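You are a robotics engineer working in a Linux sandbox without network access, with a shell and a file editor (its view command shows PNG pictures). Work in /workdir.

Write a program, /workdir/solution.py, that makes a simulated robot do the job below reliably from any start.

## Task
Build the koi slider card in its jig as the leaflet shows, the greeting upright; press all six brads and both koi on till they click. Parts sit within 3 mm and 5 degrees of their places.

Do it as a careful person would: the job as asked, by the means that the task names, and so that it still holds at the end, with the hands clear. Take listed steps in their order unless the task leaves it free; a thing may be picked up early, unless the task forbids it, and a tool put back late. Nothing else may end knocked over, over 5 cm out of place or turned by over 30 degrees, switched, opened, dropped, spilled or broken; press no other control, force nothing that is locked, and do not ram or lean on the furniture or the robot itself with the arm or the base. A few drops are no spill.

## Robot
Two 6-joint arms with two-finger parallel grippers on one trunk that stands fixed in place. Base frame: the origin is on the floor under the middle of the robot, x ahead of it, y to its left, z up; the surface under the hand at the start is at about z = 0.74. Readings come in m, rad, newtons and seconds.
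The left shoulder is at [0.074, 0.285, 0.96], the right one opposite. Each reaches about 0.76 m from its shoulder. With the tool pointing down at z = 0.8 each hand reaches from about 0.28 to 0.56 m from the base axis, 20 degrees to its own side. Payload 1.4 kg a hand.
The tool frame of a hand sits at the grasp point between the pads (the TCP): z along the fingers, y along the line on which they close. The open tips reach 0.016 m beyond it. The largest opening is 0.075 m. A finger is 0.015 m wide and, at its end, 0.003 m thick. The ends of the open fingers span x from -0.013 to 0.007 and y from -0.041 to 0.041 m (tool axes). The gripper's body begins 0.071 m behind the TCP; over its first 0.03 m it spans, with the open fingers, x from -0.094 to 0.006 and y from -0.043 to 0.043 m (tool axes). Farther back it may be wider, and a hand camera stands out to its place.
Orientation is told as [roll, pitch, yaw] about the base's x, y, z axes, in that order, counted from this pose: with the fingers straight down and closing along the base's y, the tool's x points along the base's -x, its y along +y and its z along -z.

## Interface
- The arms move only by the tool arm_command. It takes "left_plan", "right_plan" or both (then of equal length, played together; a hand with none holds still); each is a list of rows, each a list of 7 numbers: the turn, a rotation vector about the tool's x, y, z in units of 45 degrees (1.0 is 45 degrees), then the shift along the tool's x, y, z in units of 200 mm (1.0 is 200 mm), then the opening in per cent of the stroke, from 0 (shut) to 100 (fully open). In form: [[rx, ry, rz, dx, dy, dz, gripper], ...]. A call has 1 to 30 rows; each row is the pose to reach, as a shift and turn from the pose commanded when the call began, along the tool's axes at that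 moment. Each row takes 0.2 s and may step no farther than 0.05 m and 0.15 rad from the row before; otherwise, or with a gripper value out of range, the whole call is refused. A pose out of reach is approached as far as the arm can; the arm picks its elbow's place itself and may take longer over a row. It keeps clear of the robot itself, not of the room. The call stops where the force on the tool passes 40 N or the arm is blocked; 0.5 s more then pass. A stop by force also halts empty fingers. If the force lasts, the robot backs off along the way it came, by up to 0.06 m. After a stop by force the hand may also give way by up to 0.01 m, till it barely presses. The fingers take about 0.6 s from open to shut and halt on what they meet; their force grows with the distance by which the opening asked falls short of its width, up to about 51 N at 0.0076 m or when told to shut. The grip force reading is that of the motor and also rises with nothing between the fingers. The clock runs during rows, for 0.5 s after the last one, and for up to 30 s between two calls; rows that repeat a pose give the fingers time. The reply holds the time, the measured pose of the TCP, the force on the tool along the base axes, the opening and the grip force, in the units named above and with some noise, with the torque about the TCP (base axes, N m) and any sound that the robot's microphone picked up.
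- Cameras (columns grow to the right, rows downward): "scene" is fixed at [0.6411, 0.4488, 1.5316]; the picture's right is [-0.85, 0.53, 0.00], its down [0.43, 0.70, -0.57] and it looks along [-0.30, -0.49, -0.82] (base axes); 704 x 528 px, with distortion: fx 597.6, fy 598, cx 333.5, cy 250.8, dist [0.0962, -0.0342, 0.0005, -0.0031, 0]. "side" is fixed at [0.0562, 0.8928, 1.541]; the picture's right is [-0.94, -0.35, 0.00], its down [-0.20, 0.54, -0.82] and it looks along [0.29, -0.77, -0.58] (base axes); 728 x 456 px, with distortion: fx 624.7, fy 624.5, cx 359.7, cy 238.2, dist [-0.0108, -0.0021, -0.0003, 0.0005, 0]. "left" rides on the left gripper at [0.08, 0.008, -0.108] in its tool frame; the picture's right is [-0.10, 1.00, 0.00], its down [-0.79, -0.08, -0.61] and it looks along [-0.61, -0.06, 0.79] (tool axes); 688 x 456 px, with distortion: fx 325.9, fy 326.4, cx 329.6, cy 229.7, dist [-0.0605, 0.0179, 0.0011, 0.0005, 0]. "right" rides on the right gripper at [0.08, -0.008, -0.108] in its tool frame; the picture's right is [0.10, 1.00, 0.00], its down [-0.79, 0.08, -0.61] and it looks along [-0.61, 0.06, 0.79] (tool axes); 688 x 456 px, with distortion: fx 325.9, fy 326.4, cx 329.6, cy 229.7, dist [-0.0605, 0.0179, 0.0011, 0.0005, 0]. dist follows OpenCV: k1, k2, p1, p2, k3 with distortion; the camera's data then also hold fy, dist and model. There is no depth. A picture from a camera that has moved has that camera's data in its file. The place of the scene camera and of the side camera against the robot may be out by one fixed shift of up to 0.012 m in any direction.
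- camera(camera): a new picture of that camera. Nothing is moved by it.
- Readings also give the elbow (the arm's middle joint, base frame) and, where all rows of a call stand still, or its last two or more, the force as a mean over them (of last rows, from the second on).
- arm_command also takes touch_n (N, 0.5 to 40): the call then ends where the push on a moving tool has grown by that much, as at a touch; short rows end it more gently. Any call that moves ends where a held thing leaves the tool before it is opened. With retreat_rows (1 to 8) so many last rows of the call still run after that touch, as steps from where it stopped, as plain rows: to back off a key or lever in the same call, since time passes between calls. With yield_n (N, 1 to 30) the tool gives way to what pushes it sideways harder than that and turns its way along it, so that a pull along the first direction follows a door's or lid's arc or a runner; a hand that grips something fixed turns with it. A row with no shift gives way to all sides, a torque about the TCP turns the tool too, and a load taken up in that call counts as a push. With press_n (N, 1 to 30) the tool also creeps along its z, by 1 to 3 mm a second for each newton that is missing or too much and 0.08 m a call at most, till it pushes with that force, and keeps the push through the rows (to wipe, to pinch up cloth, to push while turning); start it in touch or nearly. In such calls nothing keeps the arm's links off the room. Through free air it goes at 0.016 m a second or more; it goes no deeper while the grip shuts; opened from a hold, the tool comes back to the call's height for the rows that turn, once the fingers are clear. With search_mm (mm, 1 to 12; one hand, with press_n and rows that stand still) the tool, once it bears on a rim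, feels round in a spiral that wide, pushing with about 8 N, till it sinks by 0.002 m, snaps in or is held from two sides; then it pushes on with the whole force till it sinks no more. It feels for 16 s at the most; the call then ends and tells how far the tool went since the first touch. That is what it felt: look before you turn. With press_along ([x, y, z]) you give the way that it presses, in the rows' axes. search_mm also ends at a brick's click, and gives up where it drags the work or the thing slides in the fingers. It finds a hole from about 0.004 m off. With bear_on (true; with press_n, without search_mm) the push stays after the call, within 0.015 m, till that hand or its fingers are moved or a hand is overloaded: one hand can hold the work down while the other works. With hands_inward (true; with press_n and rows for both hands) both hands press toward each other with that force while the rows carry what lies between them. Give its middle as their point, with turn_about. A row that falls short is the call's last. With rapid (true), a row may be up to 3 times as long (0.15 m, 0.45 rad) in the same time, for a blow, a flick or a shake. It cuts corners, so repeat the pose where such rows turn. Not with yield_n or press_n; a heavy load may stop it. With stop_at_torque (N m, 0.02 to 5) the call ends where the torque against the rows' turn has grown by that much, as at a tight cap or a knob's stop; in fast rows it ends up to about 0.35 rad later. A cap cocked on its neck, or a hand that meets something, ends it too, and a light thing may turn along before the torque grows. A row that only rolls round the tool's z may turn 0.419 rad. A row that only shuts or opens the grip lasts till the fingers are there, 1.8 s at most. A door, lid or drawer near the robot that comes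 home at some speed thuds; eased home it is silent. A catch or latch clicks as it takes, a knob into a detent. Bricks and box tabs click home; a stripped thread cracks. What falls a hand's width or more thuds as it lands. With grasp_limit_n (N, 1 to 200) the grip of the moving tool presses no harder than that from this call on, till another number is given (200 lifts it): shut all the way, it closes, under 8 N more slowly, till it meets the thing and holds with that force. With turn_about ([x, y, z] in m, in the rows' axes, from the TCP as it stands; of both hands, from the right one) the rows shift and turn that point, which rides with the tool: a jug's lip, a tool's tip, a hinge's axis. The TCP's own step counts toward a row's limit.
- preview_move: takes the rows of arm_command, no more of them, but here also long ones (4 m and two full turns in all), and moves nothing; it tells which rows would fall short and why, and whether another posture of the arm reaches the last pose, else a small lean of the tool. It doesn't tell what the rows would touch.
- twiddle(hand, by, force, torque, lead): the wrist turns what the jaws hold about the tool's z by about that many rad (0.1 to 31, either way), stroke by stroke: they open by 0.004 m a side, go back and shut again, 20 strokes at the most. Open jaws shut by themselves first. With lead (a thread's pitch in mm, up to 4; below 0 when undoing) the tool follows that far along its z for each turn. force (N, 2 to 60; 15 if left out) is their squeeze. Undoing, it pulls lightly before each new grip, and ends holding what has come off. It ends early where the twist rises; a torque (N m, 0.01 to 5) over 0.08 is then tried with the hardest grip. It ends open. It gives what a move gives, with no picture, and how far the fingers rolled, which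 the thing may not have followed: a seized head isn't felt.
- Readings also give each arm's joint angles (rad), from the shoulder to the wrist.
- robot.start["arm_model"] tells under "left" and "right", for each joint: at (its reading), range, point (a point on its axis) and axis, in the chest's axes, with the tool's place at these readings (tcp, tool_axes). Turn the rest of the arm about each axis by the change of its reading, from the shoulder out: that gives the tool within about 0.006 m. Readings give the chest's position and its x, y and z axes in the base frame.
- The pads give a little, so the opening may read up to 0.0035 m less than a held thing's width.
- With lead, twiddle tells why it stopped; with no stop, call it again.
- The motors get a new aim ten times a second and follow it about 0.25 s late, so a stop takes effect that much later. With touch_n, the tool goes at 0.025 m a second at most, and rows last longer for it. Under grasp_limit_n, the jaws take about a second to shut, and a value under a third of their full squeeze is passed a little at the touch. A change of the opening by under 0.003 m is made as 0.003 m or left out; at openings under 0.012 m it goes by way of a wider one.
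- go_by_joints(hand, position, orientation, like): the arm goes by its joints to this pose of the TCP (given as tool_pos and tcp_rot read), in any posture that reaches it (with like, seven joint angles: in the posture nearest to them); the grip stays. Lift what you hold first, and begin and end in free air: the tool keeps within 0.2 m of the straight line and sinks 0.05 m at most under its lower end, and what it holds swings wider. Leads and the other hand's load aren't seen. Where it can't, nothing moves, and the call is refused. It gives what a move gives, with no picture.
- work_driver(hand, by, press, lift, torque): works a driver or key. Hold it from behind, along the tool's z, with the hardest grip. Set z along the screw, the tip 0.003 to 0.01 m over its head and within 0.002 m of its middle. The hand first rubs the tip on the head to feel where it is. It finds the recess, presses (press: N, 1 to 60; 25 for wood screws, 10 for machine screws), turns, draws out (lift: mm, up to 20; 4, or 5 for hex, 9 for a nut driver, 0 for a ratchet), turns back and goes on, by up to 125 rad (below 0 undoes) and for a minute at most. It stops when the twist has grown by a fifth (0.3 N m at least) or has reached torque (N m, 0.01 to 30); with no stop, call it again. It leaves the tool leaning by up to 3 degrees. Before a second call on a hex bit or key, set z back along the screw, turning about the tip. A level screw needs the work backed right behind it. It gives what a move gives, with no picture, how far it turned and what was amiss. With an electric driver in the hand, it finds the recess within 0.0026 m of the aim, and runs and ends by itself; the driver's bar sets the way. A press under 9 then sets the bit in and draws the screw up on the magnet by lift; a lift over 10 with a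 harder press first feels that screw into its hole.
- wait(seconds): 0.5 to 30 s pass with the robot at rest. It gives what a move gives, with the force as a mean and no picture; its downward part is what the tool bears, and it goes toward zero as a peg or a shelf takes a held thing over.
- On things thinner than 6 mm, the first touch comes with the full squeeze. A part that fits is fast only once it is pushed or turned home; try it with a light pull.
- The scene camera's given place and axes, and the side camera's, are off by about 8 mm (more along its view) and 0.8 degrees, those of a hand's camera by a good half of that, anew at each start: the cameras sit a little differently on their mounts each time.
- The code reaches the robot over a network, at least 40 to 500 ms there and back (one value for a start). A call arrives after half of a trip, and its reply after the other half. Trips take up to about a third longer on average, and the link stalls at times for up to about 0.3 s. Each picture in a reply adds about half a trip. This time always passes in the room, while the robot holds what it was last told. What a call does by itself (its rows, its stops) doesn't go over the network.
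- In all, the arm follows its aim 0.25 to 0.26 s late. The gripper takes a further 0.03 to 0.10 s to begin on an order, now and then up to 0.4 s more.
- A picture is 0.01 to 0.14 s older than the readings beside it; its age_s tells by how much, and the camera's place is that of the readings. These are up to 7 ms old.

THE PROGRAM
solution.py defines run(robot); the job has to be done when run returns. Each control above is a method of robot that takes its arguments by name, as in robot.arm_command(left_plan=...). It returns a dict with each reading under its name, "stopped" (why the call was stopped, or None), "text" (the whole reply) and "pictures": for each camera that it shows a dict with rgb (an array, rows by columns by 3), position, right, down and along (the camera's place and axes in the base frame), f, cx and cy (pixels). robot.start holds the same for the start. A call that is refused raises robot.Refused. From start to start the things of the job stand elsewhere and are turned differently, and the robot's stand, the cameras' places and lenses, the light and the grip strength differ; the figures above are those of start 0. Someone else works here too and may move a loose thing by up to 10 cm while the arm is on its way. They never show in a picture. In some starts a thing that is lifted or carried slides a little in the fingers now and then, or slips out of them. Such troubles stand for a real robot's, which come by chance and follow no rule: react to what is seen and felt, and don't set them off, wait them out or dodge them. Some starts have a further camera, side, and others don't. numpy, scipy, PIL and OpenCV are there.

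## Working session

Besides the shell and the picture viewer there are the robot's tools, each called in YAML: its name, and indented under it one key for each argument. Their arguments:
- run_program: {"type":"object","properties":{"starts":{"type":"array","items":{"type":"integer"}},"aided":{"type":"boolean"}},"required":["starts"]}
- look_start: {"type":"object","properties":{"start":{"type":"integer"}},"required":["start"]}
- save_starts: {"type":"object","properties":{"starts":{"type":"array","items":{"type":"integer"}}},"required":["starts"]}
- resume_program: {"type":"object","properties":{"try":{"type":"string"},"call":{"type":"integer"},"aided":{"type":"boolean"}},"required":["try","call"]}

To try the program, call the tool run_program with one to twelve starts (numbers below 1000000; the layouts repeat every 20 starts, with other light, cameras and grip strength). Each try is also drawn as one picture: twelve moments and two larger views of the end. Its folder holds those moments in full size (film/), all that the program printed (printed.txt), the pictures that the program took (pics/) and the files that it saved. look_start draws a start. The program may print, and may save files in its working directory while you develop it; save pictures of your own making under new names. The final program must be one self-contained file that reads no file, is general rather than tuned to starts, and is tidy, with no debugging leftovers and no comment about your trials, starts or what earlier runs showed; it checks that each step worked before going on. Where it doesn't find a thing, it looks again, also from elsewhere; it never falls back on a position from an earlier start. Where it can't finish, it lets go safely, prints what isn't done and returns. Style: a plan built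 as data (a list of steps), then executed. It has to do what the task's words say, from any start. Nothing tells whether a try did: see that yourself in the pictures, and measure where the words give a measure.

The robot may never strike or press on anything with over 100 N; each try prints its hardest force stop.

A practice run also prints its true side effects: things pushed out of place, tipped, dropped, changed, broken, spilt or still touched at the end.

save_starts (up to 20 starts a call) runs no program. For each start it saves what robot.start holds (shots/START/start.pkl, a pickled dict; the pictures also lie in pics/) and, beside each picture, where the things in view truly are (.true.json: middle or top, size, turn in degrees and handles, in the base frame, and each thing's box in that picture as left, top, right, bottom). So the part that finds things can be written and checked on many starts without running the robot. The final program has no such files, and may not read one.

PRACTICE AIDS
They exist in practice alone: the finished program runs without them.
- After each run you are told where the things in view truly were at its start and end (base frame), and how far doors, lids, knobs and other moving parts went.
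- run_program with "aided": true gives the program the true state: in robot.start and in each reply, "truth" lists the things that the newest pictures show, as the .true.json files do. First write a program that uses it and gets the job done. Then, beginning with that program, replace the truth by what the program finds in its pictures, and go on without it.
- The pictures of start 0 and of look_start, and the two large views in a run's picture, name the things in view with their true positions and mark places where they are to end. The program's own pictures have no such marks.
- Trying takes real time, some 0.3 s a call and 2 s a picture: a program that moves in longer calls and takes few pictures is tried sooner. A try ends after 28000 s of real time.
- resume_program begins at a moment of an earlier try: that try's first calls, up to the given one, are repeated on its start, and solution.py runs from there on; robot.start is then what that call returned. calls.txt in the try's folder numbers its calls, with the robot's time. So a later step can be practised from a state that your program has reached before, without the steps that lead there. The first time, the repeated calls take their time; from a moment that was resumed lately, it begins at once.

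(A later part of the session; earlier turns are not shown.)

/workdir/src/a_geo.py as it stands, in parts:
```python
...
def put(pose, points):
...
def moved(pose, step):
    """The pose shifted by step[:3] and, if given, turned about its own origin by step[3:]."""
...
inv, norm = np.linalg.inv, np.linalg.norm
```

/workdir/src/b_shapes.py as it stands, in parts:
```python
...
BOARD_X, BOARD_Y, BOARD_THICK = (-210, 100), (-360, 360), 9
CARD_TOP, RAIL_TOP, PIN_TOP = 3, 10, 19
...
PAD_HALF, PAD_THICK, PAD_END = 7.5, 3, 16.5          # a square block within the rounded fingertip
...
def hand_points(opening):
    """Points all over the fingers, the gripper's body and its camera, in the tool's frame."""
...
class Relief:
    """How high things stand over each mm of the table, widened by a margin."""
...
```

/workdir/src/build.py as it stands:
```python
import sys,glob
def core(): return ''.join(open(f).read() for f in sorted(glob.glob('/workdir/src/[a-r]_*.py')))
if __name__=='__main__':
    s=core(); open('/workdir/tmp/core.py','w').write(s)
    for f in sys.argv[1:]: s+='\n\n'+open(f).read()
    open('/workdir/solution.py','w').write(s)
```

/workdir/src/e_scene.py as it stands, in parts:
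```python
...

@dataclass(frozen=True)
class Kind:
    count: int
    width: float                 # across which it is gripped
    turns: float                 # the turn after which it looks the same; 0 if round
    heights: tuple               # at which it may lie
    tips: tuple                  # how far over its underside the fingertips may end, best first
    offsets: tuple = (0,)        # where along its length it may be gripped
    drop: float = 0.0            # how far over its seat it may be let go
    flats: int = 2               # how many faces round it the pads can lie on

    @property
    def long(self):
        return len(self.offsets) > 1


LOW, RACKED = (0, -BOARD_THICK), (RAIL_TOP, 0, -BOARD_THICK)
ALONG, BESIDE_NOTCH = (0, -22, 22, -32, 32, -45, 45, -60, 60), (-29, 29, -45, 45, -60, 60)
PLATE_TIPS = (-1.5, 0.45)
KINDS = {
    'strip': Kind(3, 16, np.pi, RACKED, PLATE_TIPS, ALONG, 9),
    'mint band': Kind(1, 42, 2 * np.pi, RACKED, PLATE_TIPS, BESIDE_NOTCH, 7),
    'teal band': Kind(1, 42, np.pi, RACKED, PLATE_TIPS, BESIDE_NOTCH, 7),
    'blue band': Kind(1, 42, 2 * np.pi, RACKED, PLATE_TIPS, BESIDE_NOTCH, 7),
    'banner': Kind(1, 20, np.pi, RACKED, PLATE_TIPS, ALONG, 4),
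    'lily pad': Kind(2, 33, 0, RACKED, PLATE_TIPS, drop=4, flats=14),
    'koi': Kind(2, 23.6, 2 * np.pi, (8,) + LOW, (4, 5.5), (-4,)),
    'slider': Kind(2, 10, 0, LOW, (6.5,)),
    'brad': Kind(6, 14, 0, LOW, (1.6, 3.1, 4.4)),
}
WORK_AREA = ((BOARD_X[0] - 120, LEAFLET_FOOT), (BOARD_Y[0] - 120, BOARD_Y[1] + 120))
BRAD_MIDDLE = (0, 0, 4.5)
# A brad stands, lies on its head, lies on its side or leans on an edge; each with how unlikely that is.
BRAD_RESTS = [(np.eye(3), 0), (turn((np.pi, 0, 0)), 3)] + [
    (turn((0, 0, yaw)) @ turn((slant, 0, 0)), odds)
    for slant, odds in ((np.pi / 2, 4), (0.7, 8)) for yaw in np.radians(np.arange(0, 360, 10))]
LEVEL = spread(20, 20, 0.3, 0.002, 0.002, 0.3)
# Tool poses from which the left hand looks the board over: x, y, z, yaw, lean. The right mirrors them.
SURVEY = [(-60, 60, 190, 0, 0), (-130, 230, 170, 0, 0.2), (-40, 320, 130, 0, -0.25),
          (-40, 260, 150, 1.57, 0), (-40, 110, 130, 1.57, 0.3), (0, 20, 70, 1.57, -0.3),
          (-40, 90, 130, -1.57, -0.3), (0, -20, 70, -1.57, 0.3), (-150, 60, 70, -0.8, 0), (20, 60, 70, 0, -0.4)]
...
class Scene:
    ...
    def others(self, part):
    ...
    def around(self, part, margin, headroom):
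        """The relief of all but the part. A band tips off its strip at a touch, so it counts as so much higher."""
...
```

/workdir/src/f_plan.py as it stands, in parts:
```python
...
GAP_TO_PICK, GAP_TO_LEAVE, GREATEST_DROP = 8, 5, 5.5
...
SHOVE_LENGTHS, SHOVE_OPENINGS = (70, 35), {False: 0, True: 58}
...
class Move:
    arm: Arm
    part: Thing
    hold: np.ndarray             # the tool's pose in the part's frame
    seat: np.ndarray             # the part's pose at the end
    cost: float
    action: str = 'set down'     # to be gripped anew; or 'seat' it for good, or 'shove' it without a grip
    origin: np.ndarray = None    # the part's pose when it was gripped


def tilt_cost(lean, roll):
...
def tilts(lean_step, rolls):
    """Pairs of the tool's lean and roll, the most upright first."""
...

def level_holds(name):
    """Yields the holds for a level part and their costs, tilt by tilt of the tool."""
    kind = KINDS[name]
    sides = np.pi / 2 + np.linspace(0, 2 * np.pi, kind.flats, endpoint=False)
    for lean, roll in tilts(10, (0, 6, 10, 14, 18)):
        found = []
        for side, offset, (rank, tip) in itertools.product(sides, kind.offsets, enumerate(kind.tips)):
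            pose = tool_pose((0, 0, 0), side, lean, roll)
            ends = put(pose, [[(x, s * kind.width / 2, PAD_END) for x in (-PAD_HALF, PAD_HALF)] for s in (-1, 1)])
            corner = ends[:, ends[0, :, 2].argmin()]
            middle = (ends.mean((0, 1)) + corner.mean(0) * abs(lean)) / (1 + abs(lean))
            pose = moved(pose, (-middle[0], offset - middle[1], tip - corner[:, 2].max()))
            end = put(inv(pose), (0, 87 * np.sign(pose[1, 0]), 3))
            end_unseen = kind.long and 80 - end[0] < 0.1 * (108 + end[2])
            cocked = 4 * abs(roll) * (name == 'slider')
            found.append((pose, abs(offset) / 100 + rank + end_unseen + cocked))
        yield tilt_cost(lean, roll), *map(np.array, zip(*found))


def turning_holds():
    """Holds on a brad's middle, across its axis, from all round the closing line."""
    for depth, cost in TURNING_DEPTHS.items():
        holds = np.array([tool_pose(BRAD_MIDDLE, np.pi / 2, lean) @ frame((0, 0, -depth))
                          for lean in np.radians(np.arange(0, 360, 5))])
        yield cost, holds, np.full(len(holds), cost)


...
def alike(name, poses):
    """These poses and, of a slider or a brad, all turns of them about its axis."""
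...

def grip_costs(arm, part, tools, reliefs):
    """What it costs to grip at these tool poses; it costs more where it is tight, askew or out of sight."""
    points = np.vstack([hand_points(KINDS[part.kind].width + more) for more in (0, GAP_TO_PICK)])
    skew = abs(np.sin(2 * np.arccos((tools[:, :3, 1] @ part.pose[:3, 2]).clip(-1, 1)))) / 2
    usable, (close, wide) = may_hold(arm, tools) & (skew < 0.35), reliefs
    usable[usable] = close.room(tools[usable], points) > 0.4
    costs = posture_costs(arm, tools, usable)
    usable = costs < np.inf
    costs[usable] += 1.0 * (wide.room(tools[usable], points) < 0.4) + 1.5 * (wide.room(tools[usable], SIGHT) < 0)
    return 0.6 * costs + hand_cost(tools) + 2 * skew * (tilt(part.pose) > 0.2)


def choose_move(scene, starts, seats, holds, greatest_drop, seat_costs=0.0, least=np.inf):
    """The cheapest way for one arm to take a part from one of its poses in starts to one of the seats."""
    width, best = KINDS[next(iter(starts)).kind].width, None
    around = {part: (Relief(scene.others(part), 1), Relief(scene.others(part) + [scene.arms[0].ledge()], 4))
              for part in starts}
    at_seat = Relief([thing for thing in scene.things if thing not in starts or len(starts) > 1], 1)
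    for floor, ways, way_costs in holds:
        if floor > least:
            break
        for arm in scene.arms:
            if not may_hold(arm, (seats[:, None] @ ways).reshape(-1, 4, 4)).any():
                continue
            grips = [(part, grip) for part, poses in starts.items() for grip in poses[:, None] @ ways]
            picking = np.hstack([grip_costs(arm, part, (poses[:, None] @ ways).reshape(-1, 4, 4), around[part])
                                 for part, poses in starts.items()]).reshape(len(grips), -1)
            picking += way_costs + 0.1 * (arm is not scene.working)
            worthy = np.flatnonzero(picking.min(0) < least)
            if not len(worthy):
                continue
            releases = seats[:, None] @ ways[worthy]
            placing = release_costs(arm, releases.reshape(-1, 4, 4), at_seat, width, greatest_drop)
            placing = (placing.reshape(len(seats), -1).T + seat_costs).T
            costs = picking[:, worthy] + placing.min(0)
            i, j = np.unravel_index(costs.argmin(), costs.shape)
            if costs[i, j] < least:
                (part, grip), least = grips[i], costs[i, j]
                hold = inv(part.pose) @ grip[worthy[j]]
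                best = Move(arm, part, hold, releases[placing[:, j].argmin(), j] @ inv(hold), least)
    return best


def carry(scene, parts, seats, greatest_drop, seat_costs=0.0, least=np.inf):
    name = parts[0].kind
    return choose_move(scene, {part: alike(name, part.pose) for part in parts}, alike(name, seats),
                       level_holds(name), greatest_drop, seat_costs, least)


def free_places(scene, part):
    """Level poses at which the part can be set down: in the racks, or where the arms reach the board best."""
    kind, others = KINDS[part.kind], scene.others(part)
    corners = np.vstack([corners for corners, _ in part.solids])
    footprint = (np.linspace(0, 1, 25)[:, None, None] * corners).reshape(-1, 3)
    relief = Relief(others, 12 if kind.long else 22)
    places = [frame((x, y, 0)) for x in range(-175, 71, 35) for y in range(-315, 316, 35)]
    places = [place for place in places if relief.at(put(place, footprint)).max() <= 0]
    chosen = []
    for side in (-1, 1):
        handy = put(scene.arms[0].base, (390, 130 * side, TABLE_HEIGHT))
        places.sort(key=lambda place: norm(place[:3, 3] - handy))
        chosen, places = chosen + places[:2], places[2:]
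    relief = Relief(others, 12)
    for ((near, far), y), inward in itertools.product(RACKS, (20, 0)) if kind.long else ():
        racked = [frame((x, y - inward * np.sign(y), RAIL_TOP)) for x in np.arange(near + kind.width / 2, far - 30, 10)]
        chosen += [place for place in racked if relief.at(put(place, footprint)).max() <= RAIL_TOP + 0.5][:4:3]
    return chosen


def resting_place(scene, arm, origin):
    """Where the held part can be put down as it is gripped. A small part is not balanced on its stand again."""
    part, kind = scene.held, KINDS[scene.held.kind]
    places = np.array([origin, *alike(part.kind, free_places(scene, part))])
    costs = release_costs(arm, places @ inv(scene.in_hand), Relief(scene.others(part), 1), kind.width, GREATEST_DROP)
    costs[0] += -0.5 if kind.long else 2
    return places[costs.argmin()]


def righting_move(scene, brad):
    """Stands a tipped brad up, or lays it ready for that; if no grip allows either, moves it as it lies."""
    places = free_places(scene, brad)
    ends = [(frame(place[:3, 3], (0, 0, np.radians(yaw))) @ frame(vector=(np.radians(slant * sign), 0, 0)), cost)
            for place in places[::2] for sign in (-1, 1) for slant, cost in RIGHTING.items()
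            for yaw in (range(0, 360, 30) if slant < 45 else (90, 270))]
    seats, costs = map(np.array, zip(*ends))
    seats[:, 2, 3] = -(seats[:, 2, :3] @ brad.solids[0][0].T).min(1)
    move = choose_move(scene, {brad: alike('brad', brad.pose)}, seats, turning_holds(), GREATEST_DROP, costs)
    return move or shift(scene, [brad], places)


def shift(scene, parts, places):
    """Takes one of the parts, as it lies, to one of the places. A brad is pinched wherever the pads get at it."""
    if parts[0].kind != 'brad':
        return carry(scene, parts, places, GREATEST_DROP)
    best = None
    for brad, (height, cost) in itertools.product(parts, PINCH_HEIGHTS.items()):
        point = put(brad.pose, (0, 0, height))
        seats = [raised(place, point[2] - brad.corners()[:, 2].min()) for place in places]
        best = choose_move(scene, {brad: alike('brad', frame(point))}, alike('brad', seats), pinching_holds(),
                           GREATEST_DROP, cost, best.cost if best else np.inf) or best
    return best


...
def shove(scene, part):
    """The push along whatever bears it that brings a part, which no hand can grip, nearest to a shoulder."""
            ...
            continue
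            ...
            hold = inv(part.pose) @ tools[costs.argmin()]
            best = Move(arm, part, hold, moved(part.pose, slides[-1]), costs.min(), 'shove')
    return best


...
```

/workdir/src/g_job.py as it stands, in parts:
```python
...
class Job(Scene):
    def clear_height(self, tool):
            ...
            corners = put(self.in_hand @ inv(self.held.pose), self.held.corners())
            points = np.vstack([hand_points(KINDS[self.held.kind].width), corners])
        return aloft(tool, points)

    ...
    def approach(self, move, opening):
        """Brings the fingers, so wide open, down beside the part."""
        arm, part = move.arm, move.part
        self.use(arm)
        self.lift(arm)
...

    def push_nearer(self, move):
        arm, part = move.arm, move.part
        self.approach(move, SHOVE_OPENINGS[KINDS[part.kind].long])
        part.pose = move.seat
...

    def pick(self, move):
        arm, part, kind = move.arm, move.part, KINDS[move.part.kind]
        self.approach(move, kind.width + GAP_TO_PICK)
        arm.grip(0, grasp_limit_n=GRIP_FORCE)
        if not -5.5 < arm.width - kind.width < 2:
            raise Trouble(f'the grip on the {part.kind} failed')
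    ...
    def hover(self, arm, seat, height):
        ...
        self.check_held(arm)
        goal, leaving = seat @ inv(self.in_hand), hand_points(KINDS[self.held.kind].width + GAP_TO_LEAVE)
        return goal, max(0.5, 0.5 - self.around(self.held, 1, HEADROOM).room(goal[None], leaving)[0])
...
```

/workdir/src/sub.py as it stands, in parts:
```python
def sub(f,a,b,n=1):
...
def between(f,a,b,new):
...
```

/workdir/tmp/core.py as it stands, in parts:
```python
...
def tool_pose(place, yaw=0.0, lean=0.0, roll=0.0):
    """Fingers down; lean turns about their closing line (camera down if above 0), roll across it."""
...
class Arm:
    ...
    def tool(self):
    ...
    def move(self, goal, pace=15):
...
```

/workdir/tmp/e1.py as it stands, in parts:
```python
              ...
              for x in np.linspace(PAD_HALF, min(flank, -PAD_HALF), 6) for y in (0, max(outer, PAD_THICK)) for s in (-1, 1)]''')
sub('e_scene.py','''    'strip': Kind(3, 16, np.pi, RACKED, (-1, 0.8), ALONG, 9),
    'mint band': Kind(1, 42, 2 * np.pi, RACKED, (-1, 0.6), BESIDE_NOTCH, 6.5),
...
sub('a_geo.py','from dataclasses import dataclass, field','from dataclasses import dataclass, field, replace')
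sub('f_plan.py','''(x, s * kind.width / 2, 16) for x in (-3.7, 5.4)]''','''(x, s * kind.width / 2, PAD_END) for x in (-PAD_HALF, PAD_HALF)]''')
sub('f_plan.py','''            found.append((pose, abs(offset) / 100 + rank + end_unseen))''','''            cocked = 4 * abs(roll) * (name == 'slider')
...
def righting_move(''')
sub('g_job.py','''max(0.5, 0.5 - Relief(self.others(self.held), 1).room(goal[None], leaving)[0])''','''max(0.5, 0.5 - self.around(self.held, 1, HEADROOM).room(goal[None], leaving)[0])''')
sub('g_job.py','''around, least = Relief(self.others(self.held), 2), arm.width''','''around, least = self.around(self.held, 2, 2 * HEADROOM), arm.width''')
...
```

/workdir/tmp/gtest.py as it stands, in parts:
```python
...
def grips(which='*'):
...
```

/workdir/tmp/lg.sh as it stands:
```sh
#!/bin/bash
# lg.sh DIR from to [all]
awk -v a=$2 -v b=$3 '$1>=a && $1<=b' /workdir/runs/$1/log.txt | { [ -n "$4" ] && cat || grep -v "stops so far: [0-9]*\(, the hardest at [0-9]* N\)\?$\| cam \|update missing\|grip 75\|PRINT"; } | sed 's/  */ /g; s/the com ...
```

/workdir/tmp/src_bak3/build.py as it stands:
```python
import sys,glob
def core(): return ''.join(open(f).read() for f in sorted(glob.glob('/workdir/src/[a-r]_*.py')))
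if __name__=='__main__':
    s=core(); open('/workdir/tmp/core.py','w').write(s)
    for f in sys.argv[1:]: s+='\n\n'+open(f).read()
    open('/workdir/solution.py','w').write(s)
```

```bash
cd /workdir/src; cat > ../tmp/e2.py <<'E'
from sub import *
between('e_scene.py','''@dataclass(frozen=True)
class Kind:''','''WORK_AREA =''','''@dataclass(frozen=True)
class Grip:
    width: float                 # between the pads
    tips: tuple = (-1.5, 0.45)   # how far over the part's underside the fingertips may end, best first
    offsets: tuple = (0,)        # where along the part's length their middle may be
    yaws: tuple = (90, 270)      # of the tool, in degrees
    cost: float = 0.0
    roll_cost: float = 0.0       # for a part that the pads of a rolled tool would cock


@dataclass(frozen=True)
class Kind:
    count: int
    turns: float                 # the turn after which it looks the same; 0 if round
    heights: tuple               # at which it may lie
    grips: list
    drop: float = 0.0            # how far over its seat it may be let go

    @property
    def width(self):
        return self.grips[0].width

    @property
    def long(self):
        return len(self.grips[0].offsets) > 1


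LOW, RACKED = (0, -BOARD_THICK), (RAIL_TOP, 0, -BOARD_THICK)
ALONG = (0, -22, 22, -32, 32, -45, 45, -60, 60)
BESIDE_NOTCH = [Grip(42, offsets=(-29, 29, -45, 45, -60, 60))]
KINDS = {
    'strip': Kind(3, np.pi, RACKED, [Grip(16, offsets=ALONG)], 9),
    'mint band': Kind(1, 2 * np.pi, RACKED, BESIDE_NOTCH, 7),
    'teal band': Kind(1, np.pi, RACKED, BESIDE_NOTCH, 7),
    'blue band': Kind(1, 2 * np.pi, RACKED, BESIDE_NOTCH, 7),
    'banner': Kind(1, np.pi, RACKED, [Grip(20, offsets=ALONG)], 4),
    'lily pad': Kind(2, 0, RACKED, [Grip(33, yaws=tuple(np.linspace(90, 450, 14, endpoint=False)))], 4),
    'koi': Kind(2, 2 * np.pi, (8,) + LOW, [Grip(23.6, (4,), (-4,)), Grip(50, (3,), (3,), (0, 180), cost=0.6)]),
    'slider': Kind(2, 0, LOW, [Grip(10, (6.5,), roll_cost=4)]),
    'brad': Kind(6, 0, LOW, [Grip(14, (1.6, 3.1, 4.4))]),
}
''')
between('f_plan.py','def level_holds(','def turning_holds','''def level_holds(grip):
    """Yields the holds for a level part and their costs, tilt by tilt of the tool."""
    for lean, roll in tilts(10, (0, 6, 10, 14, 18)):
        found = []
        for yaw, offset, (rank, tip) in itertools.product(np.radians(grip.yaws), grip.offsets, enumerate(grip.tips)):
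            pose = tool_pose((0, 0, 0), yaw, lean, roll)
            ends = put(pose, [[(x, s * grip.width / 2, PAD_END) for x in (-PAD_HALF, PAD_HALF)] for s in (-1, 1)])
            corner = ends[:, ends[0, :, 2].argmin()]
            middle = (ends.mean((0, 1)) + corner.mean(0) * abs(lean)) / (1 + abs(lean))
            pose = moved(pose, (-middle[0], offset - middle[1], tip - corner[:, 2].max()))
            end = put(inv(pose), (0, 87 * np.sign(pose[1, 0]), 3))
            end_unseen = len(grip.offsets) > 1 and 80 - end[0] < 0.1 * (108 + end[2])
            found.append((pose, abs(offset) / 100 + rank + end_unseen + grip.cost + grip.roll_cost * abs(roll)))
        yield tilt_cost(lean, roll) + grip.cost, *map(np.array, zip(*found))


''')
sub('f_plan.py','''    seat: np.ndarray             # the part's pose at the end
''','''    width: float                 # between the pads
    seat: np.ndarray             # the part's pose at the end
''')
sub('f_plan.py','def grip_costs(arm, part, tools, reliefs):','def grip_costs(arm, part, tools, reliefs, width):')
sub('f_plan.py','hand_points(KINDS[part.kind].width + more) for more in (0, GAP_TO_PICK)','hand_points(width + more) for more in (0, GAP_TO_PICK)')
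sub('f_plan.py','def choose_move(scene, starts, seats, holds, greatest_drop,','def choose_move(scene, starts, seats, holds, width, greatest_drop,')
sub('f_plan.py','''    width, best = KINDS[next(iter(starts)).kind].width, None
    around''','''    best = None
    around''')
sub('f_plan.py','''.reshape(-1, 4, 4), around[part])''','''.reshape(-1, 4, 4), around[part], width)''')
sub('f_plan.py','Move(arm, part, hold, releases','Move(arm, part, hold, width, releases')
between('f_plan.py','''    name = parts[0].kind
    return choose_move''','''

def free_places''','''    """The cheapest way to take one of these level parts to one of the seats."""
    name, best = parts[0].kind, None
    for grip in KINDS[name].grips:
        best = choose_move(scene, {part: alike(name, part.pose) for part in parts}, alike(name, seats), level_holds(grip),
                           grip.width, greatest_drop, seat_costs, best.cost if best else least) or best
    return best
''')
sub('f_plan.py','''Relief(scene.others(part), 1), kind.width, GREATEST_DROP)
    costs[0] += -0.5 if kind.long else 2''','''Relief(scene.others(part), 1), arm.width, GREATEST_DROP)
    costs[0] += -0.5 if KINDS[part.kind].long else 2''')
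sub('f_plan.py','''    part, kind = scene.held, KINDS[scene.held.kind]
''','''    part = scene.held
''')
sub('f_plan.py','''seats, turning_holds(), GREATEST_DROP, costs)''','''seats, turning_holds(), KINDS['brad'].width,
                       GREATEST_DROP, costs)''')
sub('f_plan.py','''                           GREATEST_DROP, cost, best.cost''','''                           KINDS['brad'].width, GREATEST_DROP, cost, best.cost''')
sub('f_plan.py','Move(arm, part, hold, moved(part.pose','Move(arm, part, hold, SHOVE_OPENINGS[long], moved(part.pose')
sub('g_job.py','hand_points(KINDS[self.held.kind].width), corners','hand_points(self.working.width), corners')
sub('g_job.py','self.approach(move, SHOVE_OPENINGS[KINDS[part.kind].long])','self.approach(move, move.width)')
sub('g_job.py','''        arm, part, kind = move.arm, move.part, KINDS[move.part.kind]
        self.approach(move, kind.width + GAP_TO_PICK)''','''        arm, part = move.arm, move.part
        self.approach(move, move.width + GAP_TO_PICK)''')
sub('g_job.py','arm.width - kind.width < 2','arm.width - move.width < 2')
sub('g_job.py','hand_points(KINDS[self.held.kind].width + GAP_TO_LEAVE)','hand_points(arm.width + 1 + GAP_TO_LEAVE)')
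E
cat sub.py; PYTHONPATH=. python3 ../tmp/e2.py && python3 build.py ../tmp/dev.py ../tmp/x_job.py; sed -n 14,50p e_scene.py | tail -8; grep -n "def turning_holds" -B4 f_plan.py; grep -n "def free_places" -B5 f_plan.py; cat resume.py; cat ../old/plan_old.txt | cut -c1-20
```

```text
def sub(f,a,b,n=1):
    f=f if f.startswith('/') else '/workdir/src/'+f
    s=open(f).read(); assert s.count(a)>=1,('MISSING',f,a); assert n!=1 or s.count(a)==1,('MANY',f,a); open(f,'w').write(s.replace(a,b))
def between(f,a,b,new):
    f=f if f.startswith('/') else '/workdir/src/'+f
    s=open(f).read(); i=s.index(a); j=s.index(b,i) if b else len(s); open(f,'w').write(s[:i]+new+s[j:])
    'brad': Kind(6, 0, LOW, [Grip(14, (1.6, 3.1, 4.4))]),
}
WORK_AREA = ((BOARD_X[0] - 120, LEAFLET_FOOT), (BOARD_Y[0] - 120, BOARD_Y[1] + 120))
BRAD_MIDDLE = (0, 0, 4.5)
# A brad stands, lies on its head, lies on its side or leans on an edge; each with how unlikely that is.
BRAD_RESTS = [(np.eye(3), 0), (turn((np.pi, 0, 0)), 3)] + [
    (turn((0, 0, yaw)) @ turn((slant, 0, 0)), odds)
    for slant, odds in ((np.pi / 2, 4), (0.7, 8)) for yaw in np.radians(np.arange(0, 360, 10))]
54-            found.append((pose, abs(offset) / 100 + rank + end_unseen + grip.cost + grip.roll_cost * abs(roll)))
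55-        yield tilt_cost(lean, roll) + grip.cost, *map(np.array, zip(*found))
56-
57-
58:def turning_holds():
169-        best = choose_move(scene, {part: alike(name, part.pose) for part in parts}, alike(name, seats), level_holds(grip),
170-                           grip.width, greatest_drop, seat_costs, best.cost if best else least) or best
171-    return best
172-
173-
174:def free_places(scene, part):
import sys,pickle,zlib,base64,os
d,k=sys.argv[1],int(sys.argv[2]); last=int(sys.argv[3]) if len(sys.argv)>3 else 99; first=int(sys.argv[4]) if len(sys.argv)>4 else k
n,b=pickle.load(open(f'/workdir/runs/{d}/states.pkl','rb'))[k]
total=len([l for l in open(f'/workdir/runs/{d}/calls.txt') if l.split() and l.split()[0].rstrip(':.').isdigit()]); own=len(pickle.load(open(f'/workdir/runs/{d}/rec.pkl','rb'))[1]) if os.path.exists(f'/workdir/runs/{d}/rec.pkl') else total
open('/workdir/tmp/x_blob.py','w').write(f"FIRST,LAST={first},{last}\nBLOB={base64.b64encode(zlib.compress(b))!r}\n")
os.system('cd /workdir/src; python3 build.py ../tmp/dev.py ../tmp/x_job.py ../tmp/x_blob.py '+' '.join(sys.argv[5:])); print('resume at call',n+total-own,total,own)
0 56s striR c0.9 y19
1 36s striL c1.5 y8 
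2 25s striR c0.6 y-2
3 131s striR c2.8 y1
4 75s striR c1.8 y15
5 32s striR c1.2 y-2
```

```bash
cd /workdir/src; python3 resume.py 043_start206 17
```

```text
resume at call 966 1511 1511
```

resume_program:
  try: "runs/043_start206"
  call: 966
  aided: true

```text
start 206: the program ran to its end; ended at 1722 s after 168 calls; force stops 0; side effects: none; picture: runs/045_start206/film.png
truly, at the start (base frame, m): black spacer strip middle [0.659, -0.15, 0.761], turned -90.0 degrees; black spacer strip middle [0.611, -0.15, 0.761], turned -90.0 degrees; black spacer strip middle [0.563, -0.15, 0.761], turned -90.0 degrees; mint green inked band middle [0.572, 0.34, 0.76], turned -90.0 degrees; teal inked band middle [0.497, 0.34, 0.76], turned -90.0 degrees; blue inked band middle [0.647, 0.34, 0.76], turned -90.0 degrees; greeting banner middle [0.427, 0.34, 0.76], turned -90.0 degrees; lily pad middle [0.427, -0.095, 0.76], turned -90.0 degrees; white slider middle [0.474, 0.218, 0.755], turned 61.0 degrees; lily pad middle [0.427, -0.195, 0.76], turned -90.0 degrees; white slider middle [0.47, 0.055, 0.755], turned -90.0 degrees; orange koi middle [0.497, -0.092, 0.761], turned -90.0 degrees; orange koi middle [0.497, -0.192, 0.761], turned -90.0 degrees; gold brad middle [0.659, 0.217, 0.754], turned -29.0 degrees; gold brad middle [0.365, 0.376, 0.745], turned 147.0 degrees; gold brad middle [0.36, -0.004, 0.745], turned 1.0 degrees
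truly, at the end (base frame, m): black spacer strip middle [0.543, 0.095, 0.754], turned -90.0 degrees; black spacer strip middle [0.588, 0.095, 0.754], turned -90.0 degrees; black spacer strip middle [0.632, 0.095, 0.754], turned -90.0 degrees; mint green inked band middle [0.632, 0.094, 0.757], turned -90.0 degrees; teal inked band middle [0.588, 0.094, 0.757], turned -90.0 degrees; blue inked band middle [0.543, 0.094, 0.757], turned -90.0 degrees; greeting banner middle [0.543, 0.094, 0.76], turned -90.0 degrees; lily pad middle [0.631, 0.168, 0.76], turned -88.0 degrees; white slider middle [0.565, 0.095, 0.758], turned 76.0 degrees; lily pad middle [0.632, 0.021, 0.76], turned -95.0 degrees; white slider middle [0.609, 0.096, 0.758], turned -75.0 degrees; orange koi middle [0.609, 0.098, 0.764], turned -91.0 degrees; orange koi middle [0.565, 0.097, 0.764], turned -90.0 degrees; gold brad middle [0.631, 0.021, 0.768], turned -59.0 degrees; gold brad middle [0.587, 0.021, 0.765], turned 117.0 degrees; gold brad middle [0.544, 0.169, 0.768], turned 76.0 degrees
```

```bash
cd /workdir; tmp/lg.sh 045_start206 0 200 | grep -v "^[0-9 ]*fit" | cut -c1-170; grep PRINT runs/045_start206/log.txt
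```

```text
 0 ##### step 17 koi on the far slider
 7 located True slider [21.3 1.8 3 0 0 0] T [0.7 -0.8 0] y-75 t0
 7 === koi left at [-90.2 -190.1 8 0 0 0.3] SEAT cost 1.67 grip [-98.5 -187.1 28.5 0 -40 0.3] seat [21.3 1.8 10.5 0 0 0] release [13.1 4.8 31 0 -40 0]
 12 lower left -1.6 calls 3 miss [0.2 0.1 1.6 -0.3 -0.6 -1.7] lag 1.3 Fz -0.3
 17 lower left 0.4 calls 4 miss [0.9 -1.2 -0.4 -2.6 -0.7 2] lag 1.2 Fz 0.1
 18 grip 0 width 49.9 force 27.1
 27 lower left -1.1 calls 4 miss [0.3 -0.3 1.1 0.9 1.1 1.2] lag 0.3 Fz -0.5
 40 lower left 0.6 calls 12 miss [-2.2 1.1 -0.6 4.8 11.6 -0.1] lag 8.6 Fz 2.3
 41 grip 0 width 49.9 force 53.9
 42 >> heard: snap
 42 press 16 F [-2.6, -0.1, 0.4] tool [15 3.5 30.4 -0.2 -40.5 -0.1] w 49.9
 54 ##### step 18 koi on the near slider
 61 located True slider [-22.1 0.3 3 0 0 0] T [1.1 -0.3 0] y76 t0
 61 === koi right at [-90.2 -290.7 8 0 0 1.1] SET DOWN cost 1.11 grip [-91.6 -300.8 28.7 -6.9 -29.8 94.5] seat [-175 70 0 0 0 0] release [-176.6 60 20
 68 lower left -0.6 calls 3 miss [-1.4 -0.5 0.6 -2.5 5.9 0.2] lag 1.8 Fz -0.2
 73 lower left -1.0 calls 4 miss [0.9 0.6 1 3.7 -2.6 0.2] lag 1.4 Fz 0.1
 74 grip 0 width 21.6 force 26.7
 86 lower left -0.2 calls 7 miss [0.4 -0.3 0.2 -2.8 -2.1 -2] lag 3.4 Fz 0.4
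 92 lower left -0.4 calls 5 miss [0 -0.2 0.4 -0.6 0.9 3] lag 3.3 Fz 0.9
 93 grip 27.6 width 27.8 force 0.1
103 located True slider [-22.3 0 3 0 0 0] T [1.3 0 0] y76 t0
103 === koi left at [-175 70 0 0 0 0] SEAT cost 0.38 grip [-175 72 22 0 30 90] seat [-22.3 0 10.5 0 0 0] release [-22.3 2 32.5 0 30 90] 0.2s
109 lower left -0.4 calls 4 miss [-0.2 -1.1 0.4 -1.5 -1 -2.5] lag -0.9 Fz 0.0
114 lower left 0.6 calls 4 miss [-0.2 0 -0.6 3.5 4 -1.2] lag 0.0 Fz 0.3
115 grip 0 width 21.6 force 27.2
125 lower left -1.1 calls 5 miss [0.5 -0.5 1.1 -4 0.6 -1.3] lag 0.2 Fz 0.6
138 lower left 1.7 calls 12 miss [-2.9 2.2 -1.7 11.7 12.5 3.5] lag 13.4 Fz 2.8
139 grip 0 width 21.3 force 53.5
140 >> heard: snap
140 press 16 F [7.3, -0.1, 0.5] tool [-19.9 0.2 33.6 -0.9 31.2 89.5] w 21.3
153 grip 39.3 width 39.5 force 0.1
155 ##### step 19 koi on the far slider
162 located True koi [22.2 0.7 10.5 0 0 -0.3] T [-0.3 -0.7 0.5] y-91 t0
162 ##### step 20 koi on the near slider
168 located True koi [-21.5 -1.2 10.5 0 0 -0.1] T [-0.5 0.3 0.5] y-90 t0
168 cpu 28 real 1224
```

```bash
cd /workdir/src; python3 build.py ../tmp/dev.py ../tmp/x_job.py; cd ../tmp; mkdir -p ../new; cp core.py plantest.py found_*.pkl ../new/; cd ../new; OMP_NUM_THREADS=1 nohup python3 plantest.py 'range(20)' > plan_new.txt 2>&1 & sleep 1; grep -c . /workdir/old/plan_old.txt; grep -o "[a-z ]* NONE[^|]*" /workdir/old/plan_old.txt
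```

```text
20
```

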